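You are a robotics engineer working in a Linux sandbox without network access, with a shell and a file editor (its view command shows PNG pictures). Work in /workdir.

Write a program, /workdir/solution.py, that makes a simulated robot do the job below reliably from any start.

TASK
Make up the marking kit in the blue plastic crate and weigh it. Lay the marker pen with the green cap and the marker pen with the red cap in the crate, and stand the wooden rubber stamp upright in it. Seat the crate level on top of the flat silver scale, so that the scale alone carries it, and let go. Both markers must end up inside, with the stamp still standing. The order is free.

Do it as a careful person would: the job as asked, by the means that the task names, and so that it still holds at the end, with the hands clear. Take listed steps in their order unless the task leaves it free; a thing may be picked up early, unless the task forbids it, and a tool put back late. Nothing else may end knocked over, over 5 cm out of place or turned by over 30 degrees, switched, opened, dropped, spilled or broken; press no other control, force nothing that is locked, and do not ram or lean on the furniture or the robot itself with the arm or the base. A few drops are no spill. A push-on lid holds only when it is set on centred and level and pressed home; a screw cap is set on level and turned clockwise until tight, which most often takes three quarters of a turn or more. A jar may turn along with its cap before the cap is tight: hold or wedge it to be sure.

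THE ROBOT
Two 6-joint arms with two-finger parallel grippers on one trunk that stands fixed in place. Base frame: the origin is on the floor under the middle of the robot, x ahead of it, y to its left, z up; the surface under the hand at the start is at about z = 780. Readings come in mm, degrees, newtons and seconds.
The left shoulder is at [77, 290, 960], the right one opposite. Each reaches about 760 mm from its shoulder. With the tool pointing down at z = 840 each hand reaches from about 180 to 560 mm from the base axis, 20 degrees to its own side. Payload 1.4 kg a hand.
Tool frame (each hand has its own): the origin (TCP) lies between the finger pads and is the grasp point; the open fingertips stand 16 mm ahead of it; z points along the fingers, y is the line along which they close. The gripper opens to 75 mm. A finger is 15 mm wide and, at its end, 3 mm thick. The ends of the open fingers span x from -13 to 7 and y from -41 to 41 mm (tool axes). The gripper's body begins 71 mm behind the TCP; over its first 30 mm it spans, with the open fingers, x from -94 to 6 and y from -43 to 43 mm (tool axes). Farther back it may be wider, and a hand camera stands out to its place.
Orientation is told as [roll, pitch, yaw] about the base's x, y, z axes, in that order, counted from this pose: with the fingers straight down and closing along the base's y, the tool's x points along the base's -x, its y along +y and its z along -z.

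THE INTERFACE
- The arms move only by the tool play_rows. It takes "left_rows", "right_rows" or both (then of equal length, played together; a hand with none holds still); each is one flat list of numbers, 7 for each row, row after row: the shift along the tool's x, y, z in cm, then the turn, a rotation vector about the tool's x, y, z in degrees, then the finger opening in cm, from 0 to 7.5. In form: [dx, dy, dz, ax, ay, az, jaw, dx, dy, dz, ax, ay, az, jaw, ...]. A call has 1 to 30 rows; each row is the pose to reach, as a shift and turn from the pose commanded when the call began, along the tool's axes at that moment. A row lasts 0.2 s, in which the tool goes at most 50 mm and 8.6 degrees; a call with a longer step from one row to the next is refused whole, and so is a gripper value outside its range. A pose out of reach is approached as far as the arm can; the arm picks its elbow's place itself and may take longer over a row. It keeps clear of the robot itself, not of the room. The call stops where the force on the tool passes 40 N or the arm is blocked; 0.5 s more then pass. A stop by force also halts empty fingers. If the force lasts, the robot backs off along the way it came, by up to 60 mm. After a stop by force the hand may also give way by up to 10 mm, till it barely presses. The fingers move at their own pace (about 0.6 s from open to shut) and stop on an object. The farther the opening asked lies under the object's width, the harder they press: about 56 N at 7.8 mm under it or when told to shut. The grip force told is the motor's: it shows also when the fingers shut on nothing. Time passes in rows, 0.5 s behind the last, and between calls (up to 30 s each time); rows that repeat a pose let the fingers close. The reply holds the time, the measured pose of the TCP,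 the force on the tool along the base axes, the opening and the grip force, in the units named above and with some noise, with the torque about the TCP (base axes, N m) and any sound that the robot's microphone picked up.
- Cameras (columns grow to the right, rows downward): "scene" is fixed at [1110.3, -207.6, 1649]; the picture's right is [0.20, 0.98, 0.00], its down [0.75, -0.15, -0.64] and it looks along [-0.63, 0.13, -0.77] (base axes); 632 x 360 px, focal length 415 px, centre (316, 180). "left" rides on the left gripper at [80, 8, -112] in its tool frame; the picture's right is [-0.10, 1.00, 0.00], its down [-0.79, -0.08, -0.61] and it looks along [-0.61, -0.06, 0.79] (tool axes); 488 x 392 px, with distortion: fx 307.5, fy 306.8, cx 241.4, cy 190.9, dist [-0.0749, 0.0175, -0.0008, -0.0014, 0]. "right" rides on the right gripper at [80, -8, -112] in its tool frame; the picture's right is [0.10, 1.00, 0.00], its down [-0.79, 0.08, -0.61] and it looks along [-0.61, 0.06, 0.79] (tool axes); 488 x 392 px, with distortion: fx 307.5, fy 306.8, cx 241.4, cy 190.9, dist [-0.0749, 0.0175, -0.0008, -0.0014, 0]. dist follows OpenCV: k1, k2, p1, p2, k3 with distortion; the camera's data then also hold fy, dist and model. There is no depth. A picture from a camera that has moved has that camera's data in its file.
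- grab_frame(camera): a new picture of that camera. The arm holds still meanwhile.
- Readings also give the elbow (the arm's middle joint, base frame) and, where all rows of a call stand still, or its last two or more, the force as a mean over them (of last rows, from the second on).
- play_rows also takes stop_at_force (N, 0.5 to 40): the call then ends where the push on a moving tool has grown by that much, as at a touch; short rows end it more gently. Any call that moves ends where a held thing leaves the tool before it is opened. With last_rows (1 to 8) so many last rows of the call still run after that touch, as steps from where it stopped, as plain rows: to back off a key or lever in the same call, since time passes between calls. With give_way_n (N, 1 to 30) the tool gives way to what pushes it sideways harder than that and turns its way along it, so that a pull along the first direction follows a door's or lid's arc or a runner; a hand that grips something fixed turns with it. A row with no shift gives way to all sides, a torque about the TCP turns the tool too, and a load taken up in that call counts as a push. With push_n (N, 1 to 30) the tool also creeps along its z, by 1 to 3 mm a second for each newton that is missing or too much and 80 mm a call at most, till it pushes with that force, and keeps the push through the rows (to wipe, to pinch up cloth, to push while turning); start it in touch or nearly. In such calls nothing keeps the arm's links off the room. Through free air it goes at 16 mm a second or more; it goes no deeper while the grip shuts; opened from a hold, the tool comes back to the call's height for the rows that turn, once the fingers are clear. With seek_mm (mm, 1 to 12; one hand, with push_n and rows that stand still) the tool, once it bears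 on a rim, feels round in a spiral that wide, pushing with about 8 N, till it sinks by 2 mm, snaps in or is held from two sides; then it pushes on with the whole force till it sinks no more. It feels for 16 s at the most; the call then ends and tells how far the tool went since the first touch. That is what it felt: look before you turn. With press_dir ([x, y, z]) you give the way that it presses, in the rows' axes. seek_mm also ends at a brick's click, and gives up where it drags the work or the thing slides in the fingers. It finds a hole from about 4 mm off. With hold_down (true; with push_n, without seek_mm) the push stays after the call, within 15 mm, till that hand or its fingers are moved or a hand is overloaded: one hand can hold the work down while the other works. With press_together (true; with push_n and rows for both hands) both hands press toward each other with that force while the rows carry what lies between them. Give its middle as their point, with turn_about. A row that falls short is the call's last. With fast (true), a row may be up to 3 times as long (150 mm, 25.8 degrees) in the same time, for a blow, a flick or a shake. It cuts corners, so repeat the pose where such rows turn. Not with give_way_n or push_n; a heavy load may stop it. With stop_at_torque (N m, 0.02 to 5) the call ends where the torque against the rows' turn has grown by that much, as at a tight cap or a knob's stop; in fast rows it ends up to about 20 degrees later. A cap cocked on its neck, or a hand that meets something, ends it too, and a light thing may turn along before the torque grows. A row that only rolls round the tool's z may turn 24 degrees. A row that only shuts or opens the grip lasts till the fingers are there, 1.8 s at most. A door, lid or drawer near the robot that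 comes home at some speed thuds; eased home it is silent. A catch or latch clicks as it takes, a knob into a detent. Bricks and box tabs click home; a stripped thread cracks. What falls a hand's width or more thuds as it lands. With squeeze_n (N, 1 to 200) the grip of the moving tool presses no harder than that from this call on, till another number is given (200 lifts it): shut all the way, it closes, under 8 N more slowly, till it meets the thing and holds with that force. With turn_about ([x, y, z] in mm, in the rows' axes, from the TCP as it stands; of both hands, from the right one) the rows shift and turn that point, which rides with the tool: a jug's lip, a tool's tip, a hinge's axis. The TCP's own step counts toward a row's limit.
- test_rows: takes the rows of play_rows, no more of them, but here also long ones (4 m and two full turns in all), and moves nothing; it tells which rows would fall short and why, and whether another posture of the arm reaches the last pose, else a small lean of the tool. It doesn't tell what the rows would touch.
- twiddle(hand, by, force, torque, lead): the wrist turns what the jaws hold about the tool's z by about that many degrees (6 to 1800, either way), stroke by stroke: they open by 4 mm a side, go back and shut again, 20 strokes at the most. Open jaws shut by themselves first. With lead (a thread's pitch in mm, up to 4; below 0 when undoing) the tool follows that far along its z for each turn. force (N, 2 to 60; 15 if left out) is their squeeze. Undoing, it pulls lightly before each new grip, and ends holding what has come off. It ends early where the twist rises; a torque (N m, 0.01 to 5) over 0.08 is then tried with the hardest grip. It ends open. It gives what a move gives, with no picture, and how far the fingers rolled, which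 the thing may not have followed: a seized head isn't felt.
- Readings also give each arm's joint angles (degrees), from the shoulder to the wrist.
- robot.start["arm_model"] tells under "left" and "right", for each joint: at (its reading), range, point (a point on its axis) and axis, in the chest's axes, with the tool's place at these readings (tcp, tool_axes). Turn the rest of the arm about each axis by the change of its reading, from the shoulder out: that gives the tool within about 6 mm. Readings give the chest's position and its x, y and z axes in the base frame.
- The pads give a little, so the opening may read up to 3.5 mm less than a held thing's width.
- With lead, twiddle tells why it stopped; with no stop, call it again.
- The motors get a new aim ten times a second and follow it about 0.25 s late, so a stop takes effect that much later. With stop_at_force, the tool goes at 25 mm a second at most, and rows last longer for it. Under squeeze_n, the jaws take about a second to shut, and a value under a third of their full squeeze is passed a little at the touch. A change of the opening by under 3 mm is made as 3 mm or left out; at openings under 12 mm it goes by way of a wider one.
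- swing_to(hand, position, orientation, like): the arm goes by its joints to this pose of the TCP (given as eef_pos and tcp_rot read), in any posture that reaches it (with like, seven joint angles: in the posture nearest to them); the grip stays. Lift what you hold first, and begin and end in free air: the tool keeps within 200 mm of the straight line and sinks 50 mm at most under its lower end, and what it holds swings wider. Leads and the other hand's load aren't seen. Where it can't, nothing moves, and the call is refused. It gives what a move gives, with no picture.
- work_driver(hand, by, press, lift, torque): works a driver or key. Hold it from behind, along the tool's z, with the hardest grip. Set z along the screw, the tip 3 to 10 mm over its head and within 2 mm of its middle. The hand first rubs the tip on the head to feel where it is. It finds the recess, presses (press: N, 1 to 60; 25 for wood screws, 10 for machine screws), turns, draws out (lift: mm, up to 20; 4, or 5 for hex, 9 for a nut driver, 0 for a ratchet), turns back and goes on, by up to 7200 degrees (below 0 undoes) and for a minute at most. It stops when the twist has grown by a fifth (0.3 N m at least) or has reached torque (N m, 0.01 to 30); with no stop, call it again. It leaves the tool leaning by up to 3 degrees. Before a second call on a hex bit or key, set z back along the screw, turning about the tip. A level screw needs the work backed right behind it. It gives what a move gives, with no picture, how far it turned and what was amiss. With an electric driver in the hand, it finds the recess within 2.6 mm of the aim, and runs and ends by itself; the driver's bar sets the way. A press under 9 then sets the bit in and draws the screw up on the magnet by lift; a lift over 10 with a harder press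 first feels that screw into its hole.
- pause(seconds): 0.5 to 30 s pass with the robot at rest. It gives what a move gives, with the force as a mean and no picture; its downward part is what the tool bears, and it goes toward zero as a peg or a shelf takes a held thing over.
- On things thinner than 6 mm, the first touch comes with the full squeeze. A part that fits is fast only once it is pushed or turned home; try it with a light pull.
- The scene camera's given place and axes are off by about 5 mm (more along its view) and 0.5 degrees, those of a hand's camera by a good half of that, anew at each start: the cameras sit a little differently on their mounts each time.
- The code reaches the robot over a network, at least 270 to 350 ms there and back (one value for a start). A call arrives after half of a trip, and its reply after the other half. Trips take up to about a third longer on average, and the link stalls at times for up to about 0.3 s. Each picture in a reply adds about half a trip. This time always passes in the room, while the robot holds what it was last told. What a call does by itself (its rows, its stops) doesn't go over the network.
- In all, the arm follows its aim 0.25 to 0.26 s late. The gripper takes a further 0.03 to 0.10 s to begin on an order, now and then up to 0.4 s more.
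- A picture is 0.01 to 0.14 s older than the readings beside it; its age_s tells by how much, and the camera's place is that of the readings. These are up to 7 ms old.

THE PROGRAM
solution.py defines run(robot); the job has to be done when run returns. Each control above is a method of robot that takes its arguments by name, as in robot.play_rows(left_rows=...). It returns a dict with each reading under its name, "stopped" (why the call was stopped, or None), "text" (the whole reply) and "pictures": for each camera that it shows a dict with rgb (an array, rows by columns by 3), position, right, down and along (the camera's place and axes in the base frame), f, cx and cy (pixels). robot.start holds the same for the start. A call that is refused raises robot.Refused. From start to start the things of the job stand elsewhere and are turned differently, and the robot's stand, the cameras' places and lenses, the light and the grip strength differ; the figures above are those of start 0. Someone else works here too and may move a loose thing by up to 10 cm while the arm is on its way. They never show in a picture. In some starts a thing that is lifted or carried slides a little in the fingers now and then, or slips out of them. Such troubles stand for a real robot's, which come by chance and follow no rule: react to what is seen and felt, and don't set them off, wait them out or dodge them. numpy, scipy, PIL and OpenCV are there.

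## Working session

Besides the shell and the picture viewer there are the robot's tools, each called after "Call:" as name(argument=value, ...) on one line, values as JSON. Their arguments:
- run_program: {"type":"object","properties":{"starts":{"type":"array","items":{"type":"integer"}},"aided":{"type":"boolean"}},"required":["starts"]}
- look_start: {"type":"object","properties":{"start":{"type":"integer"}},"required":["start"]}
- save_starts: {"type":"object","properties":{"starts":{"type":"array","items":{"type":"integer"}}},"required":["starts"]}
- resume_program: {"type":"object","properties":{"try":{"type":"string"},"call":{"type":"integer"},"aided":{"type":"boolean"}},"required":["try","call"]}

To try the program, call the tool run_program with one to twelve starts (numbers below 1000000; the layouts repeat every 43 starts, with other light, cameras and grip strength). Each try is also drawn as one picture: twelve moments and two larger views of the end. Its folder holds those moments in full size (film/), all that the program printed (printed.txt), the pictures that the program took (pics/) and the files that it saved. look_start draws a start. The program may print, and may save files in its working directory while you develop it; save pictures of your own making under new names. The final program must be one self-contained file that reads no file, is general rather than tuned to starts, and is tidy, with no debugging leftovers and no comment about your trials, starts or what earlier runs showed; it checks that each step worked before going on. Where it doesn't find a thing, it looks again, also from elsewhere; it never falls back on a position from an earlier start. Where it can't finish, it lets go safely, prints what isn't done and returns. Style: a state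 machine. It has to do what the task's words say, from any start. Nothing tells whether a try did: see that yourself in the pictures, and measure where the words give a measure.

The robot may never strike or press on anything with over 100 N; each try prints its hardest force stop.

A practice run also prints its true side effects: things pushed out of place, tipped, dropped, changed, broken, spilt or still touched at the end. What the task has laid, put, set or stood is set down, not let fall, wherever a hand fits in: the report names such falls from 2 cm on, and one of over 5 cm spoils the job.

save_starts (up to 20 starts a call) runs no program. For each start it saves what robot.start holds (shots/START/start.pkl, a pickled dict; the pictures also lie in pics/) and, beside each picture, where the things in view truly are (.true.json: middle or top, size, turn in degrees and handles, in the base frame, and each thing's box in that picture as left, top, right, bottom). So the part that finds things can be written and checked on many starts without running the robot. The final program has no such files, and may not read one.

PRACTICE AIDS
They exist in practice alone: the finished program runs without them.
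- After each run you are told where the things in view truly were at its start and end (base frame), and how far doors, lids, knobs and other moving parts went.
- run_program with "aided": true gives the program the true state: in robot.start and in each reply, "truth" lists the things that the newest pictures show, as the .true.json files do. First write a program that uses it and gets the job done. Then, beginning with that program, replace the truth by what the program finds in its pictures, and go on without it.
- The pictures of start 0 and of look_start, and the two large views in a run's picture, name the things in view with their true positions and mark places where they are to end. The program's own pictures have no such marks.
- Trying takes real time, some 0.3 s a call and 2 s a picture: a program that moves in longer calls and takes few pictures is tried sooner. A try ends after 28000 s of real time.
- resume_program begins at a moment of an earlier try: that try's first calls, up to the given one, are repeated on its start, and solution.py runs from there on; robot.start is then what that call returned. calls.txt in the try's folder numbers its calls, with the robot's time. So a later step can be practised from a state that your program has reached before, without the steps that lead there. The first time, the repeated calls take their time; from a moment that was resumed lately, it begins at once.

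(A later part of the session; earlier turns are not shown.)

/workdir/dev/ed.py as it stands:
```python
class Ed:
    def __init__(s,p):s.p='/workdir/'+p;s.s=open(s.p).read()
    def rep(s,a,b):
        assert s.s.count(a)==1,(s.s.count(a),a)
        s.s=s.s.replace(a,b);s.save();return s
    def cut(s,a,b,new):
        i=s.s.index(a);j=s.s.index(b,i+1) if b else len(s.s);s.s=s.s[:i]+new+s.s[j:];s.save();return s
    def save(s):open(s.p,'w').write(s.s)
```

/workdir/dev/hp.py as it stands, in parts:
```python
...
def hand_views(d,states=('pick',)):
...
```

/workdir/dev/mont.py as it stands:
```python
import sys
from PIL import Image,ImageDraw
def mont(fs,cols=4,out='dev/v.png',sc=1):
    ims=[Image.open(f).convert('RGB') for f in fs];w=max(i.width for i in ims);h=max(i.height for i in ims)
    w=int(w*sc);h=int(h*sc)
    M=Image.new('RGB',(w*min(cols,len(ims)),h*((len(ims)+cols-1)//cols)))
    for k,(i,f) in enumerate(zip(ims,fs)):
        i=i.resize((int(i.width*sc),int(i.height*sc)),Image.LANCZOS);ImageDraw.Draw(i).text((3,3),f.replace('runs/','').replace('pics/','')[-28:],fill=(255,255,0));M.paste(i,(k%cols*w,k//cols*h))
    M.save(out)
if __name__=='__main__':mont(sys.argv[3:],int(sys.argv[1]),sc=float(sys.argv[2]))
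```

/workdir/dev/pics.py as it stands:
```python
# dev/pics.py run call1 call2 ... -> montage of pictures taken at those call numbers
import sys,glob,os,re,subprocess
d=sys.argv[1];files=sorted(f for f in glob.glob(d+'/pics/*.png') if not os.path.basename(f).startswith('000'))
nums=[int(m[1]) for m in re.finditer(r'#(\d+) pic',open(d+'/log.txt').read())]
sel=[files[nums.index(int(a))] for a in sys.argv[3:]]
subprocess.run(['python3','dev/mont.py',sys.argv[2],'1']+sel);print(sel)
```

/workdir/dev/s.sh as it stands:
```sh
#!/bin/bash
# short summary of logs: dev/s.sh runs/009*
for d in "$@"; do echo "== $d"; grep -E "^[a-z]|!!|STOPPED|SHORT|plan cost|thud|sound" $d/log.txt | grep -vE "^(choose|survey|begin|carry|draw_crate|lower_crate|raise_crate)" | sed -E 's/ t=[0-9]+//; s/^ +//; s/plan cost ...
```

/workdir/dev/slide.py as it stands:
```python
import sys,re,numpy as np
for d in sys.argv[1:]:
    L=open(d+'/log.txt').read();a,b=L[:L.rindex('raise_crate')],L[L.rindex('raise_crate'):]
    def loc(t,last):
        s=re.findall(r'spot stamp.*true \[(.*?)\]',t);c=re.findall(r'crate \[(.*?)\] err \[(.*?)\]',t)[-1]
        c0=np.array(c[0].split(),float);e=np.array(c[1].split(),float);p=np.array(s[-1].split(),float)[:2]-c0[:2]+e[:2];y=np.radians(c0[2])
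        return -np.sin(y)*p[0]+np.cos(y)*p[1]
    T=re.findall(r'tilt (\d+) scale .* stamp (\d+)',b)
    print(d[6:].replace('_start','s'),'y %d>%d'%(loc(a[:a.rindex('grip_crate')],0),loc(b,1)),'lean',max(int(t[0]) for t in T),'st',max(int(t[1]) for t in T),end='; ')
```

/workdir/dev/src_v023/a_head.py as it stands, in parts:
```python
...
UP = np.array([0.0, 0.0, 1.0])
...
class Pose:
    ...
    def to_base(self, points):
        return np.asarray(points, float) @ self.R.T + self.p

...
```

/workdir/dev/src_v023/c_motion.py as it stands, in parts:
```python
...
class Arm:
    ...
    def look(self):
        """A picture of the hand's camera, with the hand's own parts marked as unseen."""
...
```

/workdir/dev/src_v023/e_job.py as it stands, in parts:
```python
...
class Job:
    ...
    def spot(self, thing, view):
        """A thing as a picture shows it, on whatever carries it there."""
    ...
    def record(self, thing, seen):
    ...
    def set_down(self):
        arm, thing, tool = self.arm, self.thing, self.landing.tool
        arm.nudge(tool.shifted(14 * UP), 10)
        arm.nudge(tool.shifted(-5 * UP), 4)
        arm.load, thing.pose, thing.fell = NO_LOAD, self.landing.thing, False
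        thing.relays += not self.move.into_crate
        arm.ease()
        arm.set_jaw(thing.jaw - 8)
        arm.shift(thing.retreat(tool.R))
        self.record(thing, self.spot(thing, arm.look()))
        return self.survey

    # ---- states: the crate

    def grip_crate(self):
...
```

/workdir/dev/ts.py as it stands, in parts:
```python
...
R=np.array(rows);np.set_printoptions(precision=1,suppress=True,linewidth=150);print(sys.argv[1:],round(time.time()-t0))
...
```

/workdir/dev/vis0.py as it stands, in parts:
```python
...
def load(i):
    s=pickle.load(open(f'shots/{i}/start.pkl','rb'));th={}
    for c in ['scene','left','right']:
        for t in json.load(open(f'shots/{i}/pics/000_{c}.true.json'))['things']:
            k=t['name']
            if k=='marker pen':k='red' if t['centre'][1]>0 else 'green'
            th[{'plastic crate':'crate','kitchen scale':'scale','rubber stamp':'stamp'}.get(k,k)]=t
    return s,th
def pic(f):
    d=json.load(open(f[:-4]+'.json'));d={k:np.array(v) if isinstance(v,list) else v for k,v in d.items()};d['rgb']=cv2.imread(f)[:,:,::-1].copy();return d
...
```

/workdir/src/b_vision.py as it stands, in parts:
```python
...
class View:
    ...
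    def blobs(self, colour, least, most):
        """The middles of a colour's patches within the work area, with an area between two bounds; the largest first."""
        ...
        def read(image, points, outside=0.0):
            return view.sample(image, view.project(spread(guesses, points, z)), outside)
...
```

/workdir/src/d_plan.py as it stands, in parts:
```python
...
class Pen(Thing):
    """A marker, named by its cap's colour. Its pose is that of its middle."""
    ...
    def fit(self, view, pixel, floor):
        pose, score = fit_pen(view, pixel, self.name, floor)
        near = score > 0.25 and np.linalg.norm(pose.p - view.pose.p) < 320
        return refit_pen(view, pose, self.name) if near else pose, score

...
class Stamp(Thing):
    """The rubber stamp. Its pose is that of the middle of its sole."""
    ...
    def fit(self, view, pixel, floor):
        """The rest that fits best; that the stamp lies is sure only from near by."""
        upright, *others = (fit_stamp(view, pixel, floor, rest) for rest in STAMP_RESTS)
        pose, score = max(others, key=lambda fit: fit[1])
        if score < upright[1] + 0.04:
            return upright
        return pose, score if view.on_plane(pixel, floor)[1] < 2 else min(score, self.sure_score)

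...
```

```bash
cd /workdir; cat > dev/t3.py <<'E'
import sys
exec(open('dev/hp.py').read())
NewView=View
ns={}
for f in 'a_head b_vision'.split():exec(open(f'dev/src_v023/{f}.py').read(),ns)
OldView=ns['View']
rows=[]
for d in sys.argv[1:]:
    for h in hand_views(d,('search','set_down','check_kit','pick')):
        vn=h['view'];vo=OldView(pic(h['file']));vo.hidden=vn.hidden
        if abs(np.median(vn.warmth-vo.warmth))<0.02:continue
        th=Stamp('stamp') if h['name']=='stamp' else Pen(h['name'])
        floor=h['true'][2]-(39 if h['name']=='stamp' else 9)
        res=[]
        for v in(vo,vn):
            bl=th.blobs(v);fits=[th.fit(v,p,floor) for p in bl[:4]]
            if not fits:res.append('none');continue
            p,s=max(fits,key=lambda f:f[1]);c=p.to_base(UP*39*(h['name']=='stamp'))
            res.append('n%d s%.2f e%.0f u%.0f'%(len(bl),s,np.linalg.norm(c[:2]-h['true'][:2]),p.R[2,2]))
        print(d[5:],h['state'].split()[0],h['name'],' -> '.join(res),flush=True)
E
(python3 dev/t3.py runs/023_start* > /tmp/a.txt &  python3 dev/t3.py runs/022_start* > /tmp/b.txt; wait); cat /tmp/a.txt /tmp/b.txt | cut -c5-
```

```text
start0 set_down green n2 s0.91 e3 u1 -> n2 s0.92 e2 u1
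start0 set_down red n1 s0.81 e17 u1 -> n1 s0.81 e18 u1
start0 set_down stamp n1 s0.85 e22 u1 -> n1 s0.86 e22 u1
start0 check_kit stamp n1 s0.93 e1 u1 -> n1 s0.93 e1 u1
start0 check_kit red n2 s0.82 e2 u1 -> n2 s0.82 e3 u1
start0 check_kit green n2 s0.88 e0 u1 -> n2 s0.88 e0 u1
start11 set_down green n2 s0.95 e5 u1 -> n2 s0.96 e6 u1
start11 check_kit stamp n1 s0.94 e3 u1 -> n1 s0.94 e3 u1
start11 check_kit red n2 s0.75 e4 u1 -> n2 s0.75 e4 u1
start11 check_kit green n2 s0.86 e3 u1 -> n2 s0.86 e3 u1
start13 set_down green n2 s0.86 e12 u1 -> n2 s0.87 e12 u1
start15 set_down green n2 s0.98 e11 u1 -> n2 s0.96 e10 u1
start15 set_down red n2 s0.84 e10 u1 -> n2 s0.84 e11 u1
start15 check_kit stamp n1 s0.92 e10 u1 -> n1 s0.93 e11 u1
start15 check_kit red n1 s0.64 e61 u1 -> n1 s0.64 e61 u1
start15 check_kit green n2 s1.00 e22 u1 -> n2 s1.00 e22 u1
start17 set_down green n2 s0.88 e5 u1 -> n2 s0.92 e4 u1
start17 set_down red n2 s0.99 e1 u1 -> n2 s0.99 e1 u1
start17 check_kit stamp n1 s0.73 e4 u1 -> n1 s0.73 e5 u1
start17 check_kit red n2 s1.00 e6 u1 -> n2 s1.00 e7 u1
start17 check_kit green n2 s1.00 e7 u1 -> n2 s1.00 e7 u1
start3 set_down green n2 s0.97 e2 u1 -> n2 s0.98 e2 u1
start3 set_down red n2 s1.00 e5 u1 -> n2 s1.00 e5 u1
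start4 set_down green n2 s0.92 e10 u1 -> n2 s0.95 e10 u1
start4 set_down red n2 s0.97 e7 u1 -> n2 s0.97 e7 u1
start4 set_down stamp n1 s0.96 e10 u1 -> n1 s0.96 e11 u1
start4 check_kit stamp n1 s0.94 e8 u1 -> n1 s0.95 e8 u1
start4 check_kit red n2 s0.94 e8 u1 -> n2 s0.95 e8 u1
start4 check_kit green n1 s0.74 e6 u1 -> n1 s0.75 e6 u1
start6 set_down green n1 s0.75 e5 u1 -> n1 s0.82 e5 u1
start6 set_down red n2 s0.85 e7 u1 -> n2 s0.85 e7 u1
start6 set_down stamp n1 s0.92 e12 u1 -> n1 s0.93 e12 u1
start6 check_kit stamp n1 s0.93 e6 u1 -> n1 s0.93 e6 u1
start6 check_kit red n2 s1.00 e4 u1 -> n2 s1.00 e4 u1
start6 check_kit green n3 s0.73 e5 u1 -> n3 s0.73 e5 u1
start8 pick green n2 s0.90 e10 u1 -> n2 s0.90 e10 u1
start8 pick green n2 s0.89 e10 u1 -> n1 s0.88 e10 u1
start8 set_down green n1 s0.87 e5 u1 -> n1 s0.86 e5 u1
start8 set_down red n2 s0.99 e9 u1 -> n2 s0.99 e9 u1
start8 set_down stamp n1 s0.93 e4 u1 -> n1 s0.93 e4 u1
start9 set_down green n2 s0.88 e6 u1 -> n2 s0.94 e6 u1
start9 set_down red n1 s0.68 e0 u1 -> n1 s0.68 e1 u1
start9 set_down stamp n13 s0.80 e27 u-0 -> n1 s0.92 e2 u1
start9 search stamp n1 s0.93 e11 u1 -> n1 s0.92 e11 u1
start9 check_kit stamp n1 s0.91 e11 u1 -> n1 s0.90 e11 u1
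start9 check_kit red n1 s0.69 e6 u1 -> n1 s0.69 e6 u1
start9 check_kit green none -> none
start9 check_kit green none -> none
start10 set_down green n2 s0.85 e4 u1 -> n2 s0.87 e4 u1
start10 set_down red n2 s0.76 e4 u1 -> n2 s0.76 e5 u1
start10 set_down stamp n1 s0.94 e8 u1 -> n1 s0.94 e8 u1
start10 check_kit stamp n1 s0.85 e9 u1 -> n1 s0.82 e10 u1
start10 check_kit red n1 s0.32 e7 u1 -> n1 s0.32 e7 u1
start12 set_down green n2 s0.93 e4 u1 -> n2 s0.98 e4 u1
start12 pick red n2 s0.79 e3 u1 -> n2 s0.79 e3 u1
start12 pick red n2 s0.80 e2 u1 -> n2 s0.79 e2 u1
start12 set_down red n2 s0.78 e22 u1 -> n2 s0.82 e24 u1
start12 set_down stamp n1 s0.95 e20 u1 -> n1 s0.95 e20 u1
start12 check_kit stamp n1 s0.90 e4 u1 -> n1 s0.89 e4 u1
start12 check_kit red n2 s0.96 e2 u1 -> n2 s0.96 e2 u1
start12 check_kit green n2 s0.84 e3 u1 -> n2 s0.84 e3 u1
start16 set_down green n2 s0.88 e6 u1 -> n2 s0.86 e6 u1
start16 pick red n2 s0.78 e5 u1 -> n2 s0.78 e5 u1
start16 pick red n1 s0.81 e6 u1 -> n1 s0.81 e6 u1
start16 set_down red n2 s0.91 e12 u1 -> n2 s0.91 e12 u1
start16 set_down stamp n1 s0.90 e19 u1 -> n1 s0.90 e20 u1
start16 check_kit stamp n1 s0.91 e12 u1 -> n1 s0.91 e12 u1
start16 check_kit red n2 s1.00 e2 u1 -> n2 s1.00 e2 u1
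start16 check_kit green n2 s0.94 e2 u1 -> n2 s0.94 e1 u1
start28 set_down green n2 s0.99 e17 u1 -> n2 s0.99 e17 u1
start28 set_down red n2 s1.00 e10 u1 -> n2 s1.00 e9 u1
start3 set_down green n2 s0.99 e4 u1 -> n2 s0.98 e4 u1
start3 set_down red n2 s1.00 e4 u1 -> n2 s1.00 e4 u1
start5 set_down green n2 s0.97 e11 u1 -> n2 s0.97 e11 u1
start5 set_down stamp n1 s0.95 e6 u1 -> n1 s0.95 e6 u1
start5 check_kit red n2 s0.44 e5 u1 -> n2 s0.44 e5 u1
start5 check_kit green n2 s0.88 e10 u1 -> n2 s0.88 e17 u1
start5 check_kit green n2 s0.88 e10 u1 -> n2 s0.88 e17 u1
start5 search red n2 s0.97 e22 u1 -> n2 s0.97 e22 u1
start7 set_down red n1 s0.79 e26 u1 -> n1 s0.80 e27 u1
```

```bash
cd /workdir; python3 - <<'E'
import sys;sys.path.insert(0,'dev')
from ed import Ed
Ed('src/e_job.py').rep("""        self.record(thing, self.spot(thing, arm.look()))
        return self.survey
""","""        self.record(thing, self.spot(thing, arm.look()))
        if not thing.upright:
            thing.score = 0
        return self.survey
""")
E
dev/build.sh dev; ls shots | tr '\n' ' '; ls shots/29 shots/29/pics; cat shots/29/pics/*scene*.true.json | python3 -c "
import json,sys
d=json.load(sys.stdin)
for t in (d if isinstance(d,list) else d.get('things',d)):print(t)
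"; cat dev/lay.py; python3 -c "
from PIL import Image
im=Image.open('shots/29/pics/000_scene.png');im.resize((1264,720),Image.LANCZOS).save('dev/v.png')"
```

```text
1698 solution.py
0 1 10 100 104 11 12 13 14 15 16 17 18 19 2 20 21 22 23 24 25 26 27 28 29 3 4 43 44 45 46 47 48 49 5 50 51 52 53 54 55 56 57 58 59 6 60 61 62 63 64 65 66 67 68 69 7 70 71 72 8 86 88 9 91 93 94 96 97 98 shots/29:
pics
start.pkl

shots/29/pics:
000_left.json
000_left.png
000_left.true.json
000_right.json
000_right.png
000_right.true.json
000_scene.json
000_scene.png
000_scene.true.json
{'name': 'marker pen', 'centre': [333.0, -212.0, 789.0], 'size': [135.0, 20.0, 18.0], 'yaw': 102.0, 'tilt': 0, 'foot_top_z': [780.0, 798.0], 'box': [318, 120, 353, 136]}
{'name': 'route crate', 'top': [951.0, 298.0, 793.0], 'size': [362.0, 262.0], 'yaw': 132.0}
{'name': 'marker pen', 'centre': [550.0, 375.0, 789.0], 'size': [135.0, 20.0, 18.0], 'yaw': 0.0, 'tilt': 0, 'foot_top_z': [780.0, 798.0], 'box': [416, 232, 458, 264]}
{'name': 'rubber stamp', 'centre': [401.0, 460.0, 819.0], 'size': [62.0, 32.0, 78.0], 'yaw': 12.0, 'tilt': 0, 'foot_top_z': [780.0, 858.0], 'handles': [[401.0, 460.0, 841.0]], 'box': [494, 214, 517, 249]}
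{'name': 'plastic crate', 'centre': [952.0, 298.0, 866.0], 'size': [400.0, 300.0, 170.0], 'yaw': 132.0, 'tilt': 0, 'foot_top_z': [780.0, 953.0], 'handles': [[1083.0, 153.0, 935.0], [821.0, 442.0, 938.0]], 'box': [136, 201, 387, 360]}
{'name': 'kitchen scale', 'centre': [510.0, -125.0, 789.0], 'size': [210.0, 240.0, 18.0], 'yaw': 90.0, 'tilt': 0, 'foot_top_z': [780.0, 798.0], 'box': [261, 130, 361, 184]}
{'name': 'kitchen scale tare button', 'centre': [600.0, -57.0, 799.0], 'handles': [[600.0, -57.0, 801.0]], 'moves': 'slides', 'axis': [0.0, 0.0, -1.0], 'now': -0.0, 'shut_open': [0.0, 2.0]}
import json,pickle,glob,numpy as np
for i in range(30):
    s=pickle.load(open(f'shots/{i}/start.pkl','rb'))
    th={}
    for c in ['scene','left','right']:
        for t in json.load(open(f'shots/{i}/pics/000_{c}.true.json'))['things']:
            th[(t['name'],tuple(t.get('centre',t.get('top'))))]=t
    print(i,'cam',s['pictures']['scene']['position'],s['pictures']['scene']['f'],'L',s['left_eef_pos'],'R',s['right_eef_pos'],s['chest position'])
    for k,t in sorted(th.items()):
        if k[0] in('route crate',):continue
        print('    ',k[0],k[1],t.get('size'),t.get('yaw'),t.get('foot_top_z'))
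```

View /workdir/dev/v.png

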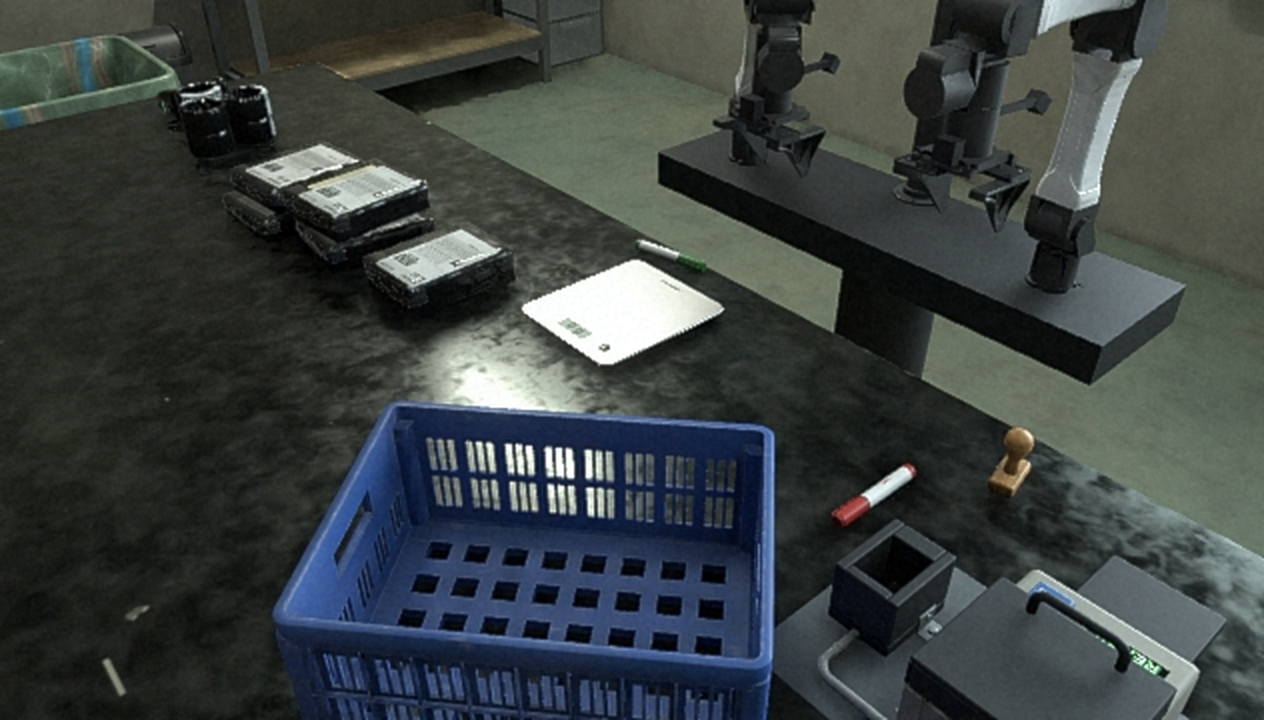

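Call:
run_program(starts=[44,45,57,61,62,63,64,65,66,67,68,69], aided=true)

```text
start 44: the program ran to its end; ended at 335 s after 161 calls; force stops 0; side effects: none; picture: runs/024_start44/film.png
truly, at the start (base frame, mm): marker pen middle [407.0, -358.0, 789.0], turned 91.0 degrees; route crate top [589.0, -1.0, 792.0], turned -175.0 degrees; marker pen middle [603.0, 206.0, 789.0], turned 12.0 degrees; rubber stamp middle [383.0, 258.0, 819.0], turned 69.0 degrees; plastic crate middle [589.0, -1.0, 865.0], turned -175.0 degrees; kitchen scale middle [560.0, -312.0, 789.0], turned -179.0 degrees; kitchen scale tare button middle [490.0, -224.0, 799.0], slid to -0.0 (shut 0.0, open 2.0)
truly, at the end (base frame, mm): marker pen middle [589.0, -224.0, 818.0], turned -160.0 degrees; route crate top [571.0, -296.0, 810.0], turned -179.0 degrees; marker pen middle [448.0, -320.0, 818.0], turned -107.0 degrees; rubber stamp middle [570.0, -194.0, 849.0], turned -137.0 degrees; plastic crate middle [572.0, -296.0, 883.0], turned -179.0 degrees; kitchen scale middle [560.0, -312.0, 789.0], turned -179.0 degrees
truly, parts that move: kitchen scale tare button slides from 0 (shut) to 2 (open) mm: -0 at the start, -0 to -0 on the way, -0 at the end; print key slides from 0 (shut) to 3 (open) mm: -0 at the start, -0 to -0 on the way, -0 at the end; printer lid turns from 0 (shut) to 105 (open) degrees: -0 at the start, -0 to -0 on the way, -0 at the end
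Setback in carry: the left arm was stopped: stopped in row 5 (left hand): the held thing left the tool; the commanded pose is now the measured one
Done: the kit is in the crate, and the crate on the scale.
calls 161 pics 41 clock 334.1 setbacks 1

start 45: the program ran to its end; ended at 377 s after 170 calls; force stops 2, the hardest at 41 N; side effects: none; picture: runs/024_start45/film.png
truly, at the start (base frame, mm): marker pen middle [405.0, -177.0, 789.0], turned -104.0 degrees; route crate top [560.0, 190.0, 792.0], turned 0.0 degrees; marker pen middle [600.0, 420.0, 789.0], turned 0.0 degrees; rubber stamp middle [486.0, 388.0, 819.0], turned 3.0 degrees; plastic crate middle [560.0, 190.0, 865.0], turned 0.0 degrees; kitchen scale middle [591.0, -108.0, 789.0], turned -82.0 degrees; kitchen scale tare button middle [511.0, -188.0, 799.0], slid to -0.0 (shut 0.0, open 2.0)
truly, at the end (base frame, mm): marker pen middle [602.0, -68.0, 818.0], turned -147.0 degrees; route crate top [597.0, -85.0, 810.0], turned -1.0 degrees; marker pen middle [473.0, -99.0, 818.0], turned -120.0 degrees; rubber stamp middle [568.0, -40.0, 849.0], turned -17.0 degrees; plastic crate middle [597.0, -84.0, 883.0], turned -1.0 degrees; kitchen scale middle [591.0, -108.0, 789.0], turned -82.0 degrees
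truly, parts that move: kitchen scale tare button slides from 0 (shut) to 2 (open) mm: -0 at the start, -0 to -0 on the way, -0 at the end; print key slides from 0 (shut) to 3 (open) mm: -0 at the start, -0 to -0 on the way, -0 at the end; printer lid turns from 0 (shut) to 105 (open) degrees: -0 at the start, -0 to -0 on the way, -0 at the end
Setback in pick: the right arm was stopped: stopped in row 2 (right hand): the force on the tool passed its limit at 40 N (the readings are from after the stop); the commanded pose is now the measured one
Setback in pick: the right arm was stopped: stopped in row 2 (right hand): the force on the tool passed its limit at 41 N (the readings are from after the stop); the commanded pose is now the measured one
Done: the kit is in the crate, and the crate on the scale.
calls 170 pics 45 clock 375.9 setbacks 2

start 57: the program ran to its end; ended at 277 s after 136 calls; force stops 0; side effects: none; picture: runs/024_start57/film.png
truly, at the start (base frame, mm): marker pen middle [385.0, -304.0, 789.0], turned -7.0 degrees; route crate top [608.0, -50.0, 792.0], turned 0.0 degrees; marker pen middle [568.0, 190.0, 789.0], turned -111.0 degrees; rubber stamp middle [424.0, 305.0, 819.0], turned -172.0 degrees; plastic crate middle [608.0, -50.0, 865.0], turned 0.0 degrees; kitchen scale middle [608.0, -320.0, 789.0], turned 90.0 degrees
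truly, at the end (base frame, mm): marker pen middle [599.0, -334.0, 818.0], turned 137.0 degrees; marker pen middle [478.0, -321.0, 819.0], turned 123.0 degrees; rubber stamp middle [656.0, -277.0, 849.0], turned -162.0 degrees; plastic crate middle [602.0, -315.0, 883.0], turned 0.0 degrees; kitchen scale middle [608.0, -320.0, 789.0], turned 90.0 degrees
truly, parts that move: kitchen scale tare button slides from 0 (shut) to 2 (open) mm: -0 at the start, -0 to -0 on the way, -0 at the end; print key slides from 0 (shut) to 3 (open) mm: -0 at the start, -0 to -0 on the way, -0 at the end
Done: the kit is in the crate, and the crate on the scale.
calls 136 pics 38 clock 276.1 setbacks 0

start 61: the program ran to its end; ended at 243 s after 115 calls; force stops 0; side effects: none; picture: runs/024_start61/film.png
truly, at the start (base frame, mm): marker pen middle [279.0, -410.0, 789.0], turned 68.0 degrees; route crate top [497.0, -50.0, 792.0], turned 0.0 degrees; marker pen middle [594.0, 221.0, 789.0], turned 134.0 degrees; rubber stamp middle [300.0, 197.0, 819.0], turned -91.0 degrees; plastic crate middle [497.0, -50.0, 865.0], turned 0.0 degrees; kitchen scale middle [497.0, -320.0, 789.0], turned 90.0 degrees; kitchen scale tare button middle [587.0, -252.0, 799.0], slid to -0.0 (shut 0.0, open 2.0)
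truly, at the end (base frame, mm): marker pen middle [514.0, -243.0, 818.0], turned 119.0 degrees; route crate top [501.0, -314.0, 810.0], turned 0.0 degrees; marker pen middle [395.0, -347.0, 819.0], turned 91.0 degrees; rubber stamp middle [554.0, -211.0, 849.0], turned -12.0 degrees; plastic crate middle [501.0, -314.0, 883.0], turned 0.0 degrees; kitchen scale middle [497.0, -320.0, 789.0], turned 90.0 degrees
truly, parts that move: kitchen scale tare button slides from 0 (shut) to 2 (open) mm: -0 at the start, -0 to 0.7 on the way, 0.7 at the end; left charging contact slides from 0 (shut) to 2 (open) mm: -0 at the start, -0 to -0 on the way, -0 at the end
Done: the kit is in the crate, and the crate on the scale.
calls 115 pics 31 clock 242.7 setbacks 0

start 62: the program ran to its end; ended at 262 s after 121 calls; force stops 0; side effects: none; picture: runs/024_start62/film.png
truly, at the start (base frame, mm): marker pen middle [379.0, -278.0, 789.0], turned 110.0 degrees; route crate top [577.0, 97.0, 792.0], turned -1.0 degrees; marker pen middle [623.0, 287.0, 789.0], turned -13.0 degrees; rubber stamp middle [438.0, 328.0, 819.0], turned 26.0 degrees; plastic crate middle [577.0, 97.0, 865.0], turned -1.0 degrees; kitchen scale middle [556.0, -245.0, 789.0], turned -86.0 degrees; kitchen scale tare button middle [470.0, -319.0, 799.0], slid to -0.0 (shut 0.0, open 2.0)
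truly, at the end (base frame, mm): marker pen middle [570.0, -107.0, 818.0], turned 179.0 degrees; route crate top [566.0, -232.0, 810.0], turned -2.0 degrees; marker pen middle [458.0, -280.0, 820.0], turned -122.0 degrees; rubber stamp middle [522.0, -275.0, 849.0], turned -62.0 degrees; plastic crate middle [566.0, -232.0, 883.0], turned -2.0 degrees; kitchen scale middle [556.0, -245.0, 789.0], turned -86.0 degrees
truly, parts that move: kitchen scale tare button slides from 0 (shut) to 2 (open) mm: -0 at the start, -0 to 2 on the way, 2 at the end
Done: the kit is in the crate, and the crate on the scale.
calls 121 pics 32 clock 260.9 setbacks 0

start 63: the program ran to its end; ended at 266 s after 119 calls; force stops 0; side effects: none; picture: runs/024_start63/film.png
truly, at the start (base frame, mm): marker pen middle [409.0, -160.0, 789.0], turned 85.0 degrees; route crate top [583.0, 110.0, 792.0], turned 177.0 degrees; marker pen middle [600.0, 323.0, 789.0], turned 0.0 degrees; rubber stamp middle [431.0, 402.0, 819.0], turned -149.0 degrees; plastic crate middle [583.0, 110.0, 865.0], turned 177.0 degrees; kitchen scale middle [560.0, -177.0, 789.0], turned 90.0 degrees
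truly, at the end (base frame, mm): marker pen middle [589.0, -113.0, 820.0], turned -27.0 degrees; route crate top [566.0, -170.0, 810.0], turned -180.0 degrees; marker pen middle [432.0, -216.0, 818.0], turned -90.0 degrees; rubber stamp middle [597.0, -70.0, 849.0], turned -129.0 degrees; plastic crate middle [566.0, -170.0, 883.0], turned -180.0 degrees; kitchen scale middle [560.0, -177.0, 789.0], turned 90.0 degrees
truly, parts that move: kitchen scale tare button slides from 0 (shut) to 2 (open) mm: -0 at the start, -0 to -0 on the way, -0 at the end; print key slides from 0 (shut) to 3 (open) mm: -0 at the start, -0 to -0 on the way, -0 at the end; printer lid turns from 0 (shut) to 105 (open) degrees: -0 at the start, -0 to -0 on the way, -0 at the end
Done: the kit is in the crate, and the crate on the scale.
calls 119 pics 32 clock 265.4 setbacks 0

start 64: the program ran to its end; ended at 253 s after 118 calls; force stops 0; side effects: none; picture: runs/024_start64/film.png
truly, at the start (base frame, mm): marker pen middle [332.0, -247.0, 789.0], turned 105.0 degrees; route crate top [521.0, 137.0, 792.0], turned -179.0 degrees; marker pen middle [550.0, 334.0, 789.0], turned 0.0 degrees; rubber stamp middle [482.0, 406.0, 819.0], turned -12.0 degrees; plastic crate middle [521.0, 137.0, 865.0], turned -179.0 degrees; kitchen scale middle [604.0, -215.0, 789.0], turned 98.0 degrees
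truly, at the end (base frame, mm): marker pen middle [609.0, -104.0, 818.0], turned 125.0 degrees; marker pen middle [517.0, -192.0, 819.0], turned -71.0 degrees; rubber stamp middle [680.0, -134.0, 849.0], turned 46.0 degrees; plastic crate middle [610.0, -177.0, 883.0], turned -179.0 degrees; kitchen scale middle [604.0, -215.0, 789.0], turned 98.0 degrees
truly, parts that move: kitchen scale tare button slides from 0 (shut) to 2 (open) mm: -0 at the start, -0 to -0 on the way, -0 at the end; printer lid turns from 0 (shut) to 105 (open) degrees: -0 at the start, -0 to -0 on the way, -0 at the end
Done: the kit is in the crate, and the crate on the scale.
calls 118 pics 32 clock 252.1 setbacks 0

start 65: the program ran to its end; ended at 254 s after 121 calls; force stops 0; side effects: none; picture: runs/024_start65/film.png
truly, at the start (base frame, mm): marker pen middle [366.0, -344.0, 789.0], turned 103.0 degrees; route crate top [477.0, 33.0, 792.0], turned -1.0 degrees; marker pen middle [550.0, 263.0, 789.0], turned 0.0 degrees; rubber stamp middle [436.0, 243.0, 819.0], turned 176.0 degrees; plastic crate middle [477.0, 33.0, 865.0], turned -1.0 degrees; kitchen scale middle [563.0, -283.0, 789.0], turned -176.0 degrees; kitchen scale tare button middle [489.0, -198.0, 799.0], slid to -0.0 (shut 0.0, open 2.0)
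truly, at the end (base frame, mm): marker pen middle [588.0, -203.0, 818.0], turned -34.0 degrees; route crate top [561.0, -247.0, 810.0], turned -1.0 degrees; marker pen middle [442.0, -270.0, 820.0], turned -76.0 degrees; rubber stamp middle [588.0, -153.0, 849.0], turned 155.0 degrees; plastic crate middle [561.0, -247.0, 883.0], turned -1.0 degrees; kitchen scale middle [563.0, -283.0, 789.0], turned -176.0 degrees; kitchen scale tare button middle [489.0, -198.0, 797.0], slid to 2.0 (shut 0.0, open 2.0)
truly, parts that move: kitchen scale tare button slides from 0 (shut) to 2 (open) mm: -0 at the start, -0 to 2 on the way, 2 at the end
Done: the kit is in the crate, and the crate on the scale.
calls 121 pics 32 clock 253.3 setbacks 0

start 66: the program ran to its end; ended at 259 s after 119 calls; force stops 0; side effects: none; picture: runs/024_start66/film.png
truly, at the start (base frame, mm): marker pen middle [377.0, -247.0, 789.0], turned -69.0 degrees; route crate top [560.0, 43.0, 792.0], turned 0.0 degrees; marker pen middle [600.0, 243.0, 789.0], turned -7.0 degrees; rubber stamp middle [444.0, 253.0, 819.0], turned -118.0 degrees; plastic crate middle [560.0, 43.0, 865.0], turned 0.0 degrees; kitchen scale middle [560.0, -227.0, 789.0], turned 90.0 degrees; kitchen scale tare button middle [650.0, -159.0, 799.0], slid to -0.0 (shut 0.0, open 2.0)
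truly, at the end (base frame, mm): marker pen middle [581.0, -165.0, 820.0], turned -40.0 degrees; route crate top [574.0, -222.0, 810.0], turned -2.0 degrees; marker pen middle [454.0, -239.0, 820.0], turned -75.0 degrees; rubber stamp middle [595.0, -123.0, 849.0], turned 50.0 degrees; plastic crate middle [574.0, -222.0, 883.0], turned -2.0 degrees; kitchen scale middle [560.0, -227.0, 789.0], turned 90.0 degrees
truly, parts that move: kitchen scale tare button slides from 0 (shut) to 2 (open) mm: -0 at the start, -0 to -0 on the way, -0 at the end
Done: the kit is in the crate, and the crate on the scale.
calls 119 pics 31 clock 258.1 setbacks 0

start 67: the program ran to its end; ended at 254 s after 116 calls; force stops 0; side effects: none; picture: runs/024_start67/film.png
truly, at the start (base frame, mm): marker pen middle [282.0, -292.0, 789.0], turned -88.0 degrees; route crate top [467.0, 38.0, 792.0], turned 177.0 degrees; marker pen middle [571.0, 301.0, 789.0], turned -96.0 degrees; rubber stamp middle [285.0, 317.0, 819.0], turned -157.0 degrees; plastic crate middle [467.0, 38.0, 865.0], turned 177.0 degrees; kitchen scale middle [505.0, -285.0, 789.0], turned -87.0 degrees; kitchen scale tare button middle [418.0, -357.0, 799.0], slid to -0.0 (shut 0.0, open 2.0)
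truly, at the end (base frame, mm): marker pen middle [509.0, -156.0, 818.0], turned -151.0 degrees; route crate top [510.0, -248.0, 810.0], turned -179.0 degrees; marker pen middle [474.0, -124.0, 818.0], turned -178.0 degrees; rubber stamp middle [415.0, -302.0, 849.0], turned -138.0 degrees; plastic crate middle [510.0, -248.0, 883.0], turned -179.0 degrees; kitchen scale middle [505.0, -285.0, 789.0], turned -87.0 degrees
truly, parts that move: kitchen scale tare button slides from 0 (shut) to 2 (open) mm: -0 at the start, -0 to 2 on the way, 2 at the end
Done: the kit is in the crate, and the crate on the scale.
calls 116 pics 31 clock 253.7 setbacks 0

start 68: the program ran to its end; ended at 258 s after 122 calls; force stops 0; side effects: none; picture: runs/024_start68/film.png
truly, at the start (base frame, mm): marker pen middle [365.0, -317.0, 789.0], turned 87.0 degrees; route crate top [483.0, -17.0, 792.0], turned 178.0 degrees; marker pen middle [625.0, 184.0, 789.0], turned -10.0 degrees; rubber stamp middle [416.0, 272.0, 819.0], turned 2.0 degrees; plastic crate middle [483.0, -17.0, 865.0], turned 178.0 degrees; kitchen scale middle [528.0, -354.0, 789.0], turned -89.0 degrees; kitchen scale tare button middle [439.0, -424.0, 799.0], slid to -0.0 (shut 0.0, open 2.0)
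truly, at the end (base frame, mm): marker pen middle [525.0, -291.0, 818.0], turned 123.0 degrees; route crate top [527.0, -331.0, 810.0], turned -178.0 degrees; marker pen middle [403.0, -370.0, 819.0], turned -101.0 degrees; rubber stamp middle [568.0, -279.0, 849.0], turned 3.0 degrees; plastic crate middle [527.0, -331.0, 883.0], turned -178.0 degrees; kitchen scale middle [528.0, -354.0, 789.0], turned -89.0 degrees
truly, parts that move: kitchen scale tare button slides from 0 (shut) to 2 (open) mm: -0 at the start, -0 to 2 on the way, 2 at the end; left charging contact slides from 0 (shut) to 2 (open) mm: -0 at the start, -0 to -0 on the way, -0 at the end; printer lid turns from 0 (shut) to 105 (open) degrees: -0 at the start, -0 to -0 on the way, -0 at the end
Done: the kit is in the crate, and the crate on the scale.
calls 122 pics 34 clock 257.4 setbacks 0

start 69: the program ran to its end; ended at 254 s after 122 calls; force stops 0; side effects: none; picture: runs/024_start69/film.png
truly, at the start (base frame, mm): marker pen middle [386.0, -251.0, 789.0], turned -96.0 degrees; route crate top [575.0, 41.0, 792.0], turned -172.0 degrees; marker pen middle [600.0, 245.0, 789.0], turned 0.0 degrees; rubber stamp middle [415.0, 352.0, 819.0], turned -153.0 degrees; plastic crate middle [575.0, 41.0, 865.0], turned -172.0 degrees; kitchen scale middle [593.0, -290.0, 789.0], turned 74.0 degrees
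truly, at the end (base frame, mm): marker pen middle [622.0, -188.0, 818.0], turned 121.0 degrees; marker pen middle [510.0, -288.0, 819.0], turned -95.0 degrees; rubber stamp middle [659.0, -166.0, 849.0], turned 169.0 degrees; plastic crate middle [598.0, -260.0, 883.0], turned 178.0 degrees; kitchen scale middle [593.0, -290.0, 789.0], turned 74.0 degrees
truly, parts that move: kitchen scale tare button slides from 0 (shut) to 2 (open) mm: -0 at the start, -0 to -0 on the way, -0 at the end; printer lid turns from 0 (shut) to 105 (open) degrees: -0 at the start, -0 to -0 on the way, -0 at the end
Done: the kit is in the crate, and the crate on the scale.
calls 122 pics 34 clock 253.3 setbacks 0
```

```bash
cd /workdir; dev/s.sh runs/024_start4{4,5}; python3 dev/slide.py runs/024_* | tail -14; awk '/^pick/{c++} c==2||c==3' runs/024_start45/log.txt | cut -c1-150 | head -70
```

```text
== runs/024_start44
grip_crate #5 ;pick #23 green;c 1.5 tilt 16  [405 -345 796] r sq40 roll -14;set_down #37 ;c 0.6 tilt 12 at [-0 -20 21];pick #47 red;c 3.3 tilt 26  [620 220 795] l sq40 roll -14;#59 STOPPED stopped in row 5 (left hand): the held thing left the tool; the commanded pose is now the measured one;#59 SHORT stopped in row 5 (left hand) the held thing left the tool; the commanded pose is now the measured one;!! Setback('the left arm was stopped: stopped in row 5 (left hand): the held thing left the tool; the commanded pose is now the measured one');recover #59 ;pick #64 red;c 1.6 tilt 30  [636 267 794] l sq40 roll 0;set_down #78 ;c 0.9 tilt 31 at [-120 -40 21];pick #88 stamp;c 3.4 tilt 18  [380 274 798] l sq40 roll -10;set_down #108 ;c 2.6 tilt 15 at [0 60 12];grip_crate #118 ;check_kit #154 ;finish #161 ;

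== runs/024_start45
search #5 stamp;grip_crate #7 ;pick #27 green;c 2.0 tilt 8  [393 -177 796] r sq40 roll 0;pick #30 green;c 3.6 tilt 40  [409 -136 786] r sq40 roll -14;#36 STOPPED stopped in row 2 (right hand): the force on the tool passed its limit at 40 N (the readings are from after the stop); the commanded pose is now the measured one;#36 SHORT stopped in row 2 (right hand) the force on the tool passed its limit at 40 N (the readings are from after the stop); the commanded pose is now the measured one;!! Setback('the right arm was stopped: stopped in row 2 (right hand): the force on the tool passed its limit at 40 N (the readings are from after the stop); the commanded pose is now the measured one');recover #36 ;pick #41 green;c 3.6 tilt 40  [409 -136 786] r sq40 roll -14;#49 STOPPED stopped in row 2 (right hand): the force on the tool passed its limit at 41 N (the readings are from after the stop); the commanded pose is now the measured one;#49 SHORT stopped in row 2 (right hand) the force on the tool passed its limit at 41 N (the readings are from after the stop); the commanded pose is now the measured one;!! Setback('the right arm was stopped: stopped in row 2 (right hand): the force on the tool passed its limit at 41 N (the readings are from after the stop); the commanded pose is now the measured one');recover #49 ;pick #54 green;c 4.1 tilt 38  [407 -124 787] r sq40 roll -7;set_down #68 ;c 1.2 tilt 38 at [19 -20 21];pick #78 red;c 3.1 tilt 23  [592 426 795] l sq40 roll 0;set_down #92 ;

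24s44 y 70>101 lean 14 st 14; 24s45 y 39>42 lean 13 st 13; 24s57 y 31>38 lean 13 st 13; 24s61 y 28>102 lean 12 st 12; 24s62 y -45>-44 lean 12 st 12; 24s63 y 59>100 lean 12 st 12; 24s64 y 37>43 lean 13 st 13; 24s65 y 29>94 lean 13 st 13; 24s66 y 75>99 lean 13 st 13; 24s67 y -53>-52 lean 12 st 12; 24s68 y 44>51 lean 12 st 12; 24s69 y 64>97 lean 12 st 12; pick #30 t=70 green
   plan cost 3.6 tilt 40 into=True tool [409 -136 786] r sq40 roll -14
   #31 r n=2 at [392 -170 866] off [-3 -1 0] [0 0 -1] F [-4 -3 0] w 44.0
   #32 r n=9 at [384 -172 837] off [0 0 -3] [-1 1 -0] F [2 3 -1] w 44.0
   #33 pic right
   spot green 0.79 [424 -101 783] yaw -107 up 1.0 err [5 13] -2 | true [419 -114 789] tilt 0
   #34 r n=4 at [400 -145 816] off [-3 -2 1] [0 0 0] F [-4 -2 2] w 44.0
      nudge miss [-3.1 -2.2 3.5]
   #35 pic right
   spot green 0.67 [422 -97 781] yaw -105 up 1.0 err [3 17] -0 | true [419 -114 789] tilt 0
   #36 STOPPED stopped in row 2 (right hand): the force on the tool passed its limit at 40 N (the readings are from after the stop); the commanded pos
   #36 SHORT stopped in row 2 (right hand) the force on the tool passed its limit at 40 N (the readings are from after the stop); the commanded pose i
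   #36 r n=2 at [406 -137 806] off [-6 -5 6] [0 0 1] F [0 -0 -0] w 44.0
   !! Setback('the right arm was stopped: stopped in row 2 (right hand): the force on the tool passed its limit at 40 N (the readings are from after t
recover #36 t=82 
   #37 r n=2 at [411 -138 808] off [5 -0 3] [-0 -1 -0] F [0 -0 1] w 60.1
   #38 r n=8 at [394 -157 868] off [-3 0 -6] [-0 1 -0] F [-1 1 -2] w 60.1
survey #38 t=86 
   #39 r n=20 at [216 -427 1062] off [2 2 -3] [0 -0 1] F [0 1 -2] w 60.1
   #41 pic scene
   crate [459.4 190.2 -1.1 0.0] err [-9 -2 0] -0.1 tilt 0
   fit_plate [581 -105 780] 7 0.46 true [591 -108 789]
   fit_plate [708 -322 780] 2 0.64
   spot green 0.78 [408 -112 789] yaw -102 up 1.0 err [-11 2] 3 | true [419 -114 789] tilt 0
   spot red 0.62 [597 425 789] yaw -0 up 1.0 err [-3 5] -0 | true [600 420 789] tilt 0
   spot stamp 0.78 [484 392 780] yaw 168 up 1.0 err [-2 4] -15 | true [486 388 819] tilt 0
choose #41 t=92 
choose_thing #41 t=92 
pick #41 t=92 green
   plan cost 3.6 tilt 40 into=True tool [409 -136 786] r sq40 roll -14
   #42 r n=2 at [214 -429 1063] off [0 0 -2] [0 -0 0] F [0 3 -2] w 44.0
   #43 r n=20 at [386 -174 842] off [2 -2 3] [0 -0 -1] F [0 -1 1] w 44.0
   #44 pic right
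   spot green 0.78 [424 -93 780] yaw -107 up 1.0 err [5 21] -2 | true [419 -114 789] tilt 0
   #45 r n=5 at [397 -134 806] off [-4 -1 0] [0 0 0] F [-3 -2 2] w 44.0
      nudge miss [-6.5 0.5 -2.7]
   #46 pic right
   spot green 0.71 [421 -101 783] yaw -106 up 1.0 err [2 13] -1 | true [419 -114 789] tilt 0
   #47 r n=1 at [401 -135 804] off [-10 -1 4] [1 2 -0] F [-6 -3 8] w 44.0
      nudge miss [-5.5 -0.2 4.1]
   #48 r n=4 at [402 -133 802] off [-20 -9 18] [0 5 -1] F [-16 -14 30] w 44.2
      nudge miss [-10.7 -7.4 14.2]
   #49 STOPPED stopped in row 2 (right hand): the force on the tool passed its limit at 41 N (the readings are from after the stop); the commanded pos
   #49 SHORT stopped in row 2 (right hand) the force on the tool passed its limit at 41 N (the readings are from after the stop); the commanded pose i
   #49 r n=2 at [397 -134 803] off [-25 -10 26] [1 7 -1] F [-1 -1 3] w 44.0
   !! Setback('the right arm was stopped: stopped in row 2 (right hand): the force on the tool passed its limit at 41 N (the readings are from after t
recover #49 t=112 
   #50 r n=2 at [402 -134 806] off [4 -0 2] [0 -1 -0] F [-0 -0 -1] w 59.8
   #51 r n=8 at [389 -154 862] off [-1 -0 -10] [-1 -0 -0] F [-1 1 -2] w 59.8
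survey #51 t=116 
   #52 r n=20 at [214 -427 1056] off [0 2 -9] [-0 -1 1] F [1 0 -3] w 59.8
   #54 pic scene
   crate [459.4 190.2 -1.1 0.0] err [-9 -2 0] -0.1 tilt 0
   fit_plate [581 -105 780] 7 0.47 true [591 -108 789]
   fit_plate [708 -322 780] 2 0.64
   spot green 0.77 [408 -112 789] yaw -102 up 1.0 err [-11 2] 3 | true [419 -114 789] tilt 0
   spot red 0.62 [597 425 789] yaw -0 up 1.0 err [-3 5] -0 | true [600 420 789] tilt 0
   spot stamp 0.78 [484 392 780] yaw 168 up 1.0 err [-2 4] -15 | true [486 388 819] tilt 0
choose #54 t=122 
choose_thing #54 t=122 
```

```bash
cd /workdir; python3 dev/pics.py runs/024_start45 2 41 33 35 46; sed -n '/^pick #27/,/^pick #30/p' runs/024_start45/log.txt | cut -c1-150;  sed -n '/^pick #54/,/^carry/p' runs/024_start45/log.txt | cut -c1-150
```

```text
['runs/024_start45/pics/053_scene.png', 'runs/024_start45/pics/043_right.png', 'runs/024_start45/pics/045_right.png', 'runs/024_start45/pics/060_right.png']
pick #27 t=57 green
   plan cost 2.0 tilt 8 into=True tool [393 -177 796] r sq40 roll 0
   #28 r n=2 at [215 -429 1063] off [1 -0 -2] [-0 0 -0] F [-0 -0 -1] w 44.0
   #29 r n=20 at [392 -170 866] off [-4 -2 0] [0 0 -1] F [-4 -2 -0] w 44.0
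   #30 pic right
   spot green 0.97 [417 -111 781] yaw -107 up 1.0 err [-2 3] -2 | true [419 -114 789] tilt 0
choose #30 t=70 
choose_thing #30 t=70 
pick #30 t=70 green
pick #54 t=122 green
   plan cost 4.1 tilt 38 into=True tool [407 -124 787] r sq40 roll -7
   #55 r n=2 at [214 -428 1063] off [0 1 -2] [0 -0 0] F [-1 1 -2] w 44.0
   #56 r n=20 at [390 -166 844] off [1 -3 2] [-0 -0 -1] F [-1 0 2] w 44.0
   #57 pic right
   spot green 0.77 [424 -90 778] yaw -108 up 1.0 err [5 24] -3 | true [419 -114 789] tilt 0
   #58 r n=5 at [396 -129 805] off [-4 -1 -0] [0 0 0] F [-3 -1 1] w 44.0
      nudge miss [-5.2 1.1 -2.2]
   #59 pic right
   spot green 0.74 [419 -98 783] yaw -106 up 1.0 err [1 15] -1 | true [418 -113 789] tilt 0
   #60 r n=1 at [401 -128 803] off [-5 1 2] [0 1 -0] F [-7 -2 3] w 44.0
      nudge miss [-0.8 2.3 2.3]
   #61 r n=4 at [401 -128 801] off [-10 -6 16] [0 2 -1] F [-10 -8 20] w 44.0
      nudge miss [-4.8 -6.7 14.3]
   #62 r n=2 at [401 -128 800] off [-10 -6 22] [1 2 -1] F [-14 -10 23] w 44.2
   #63 r n=4 at [401 -128 802] off [0 -1 2] [0 0 -0] F [-1 -1 2] w 44.0
   #64 r n=4 at [402 -128 802] off [1 -1 1] [0 0 -0] F [-1 -1 0] w 16.5
   #65 r n=6 at [391 -154 844] off [0 -0 -3] [-0 0 -0] F [3 1 -1] w 16.5
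carry #65 t=149 
```

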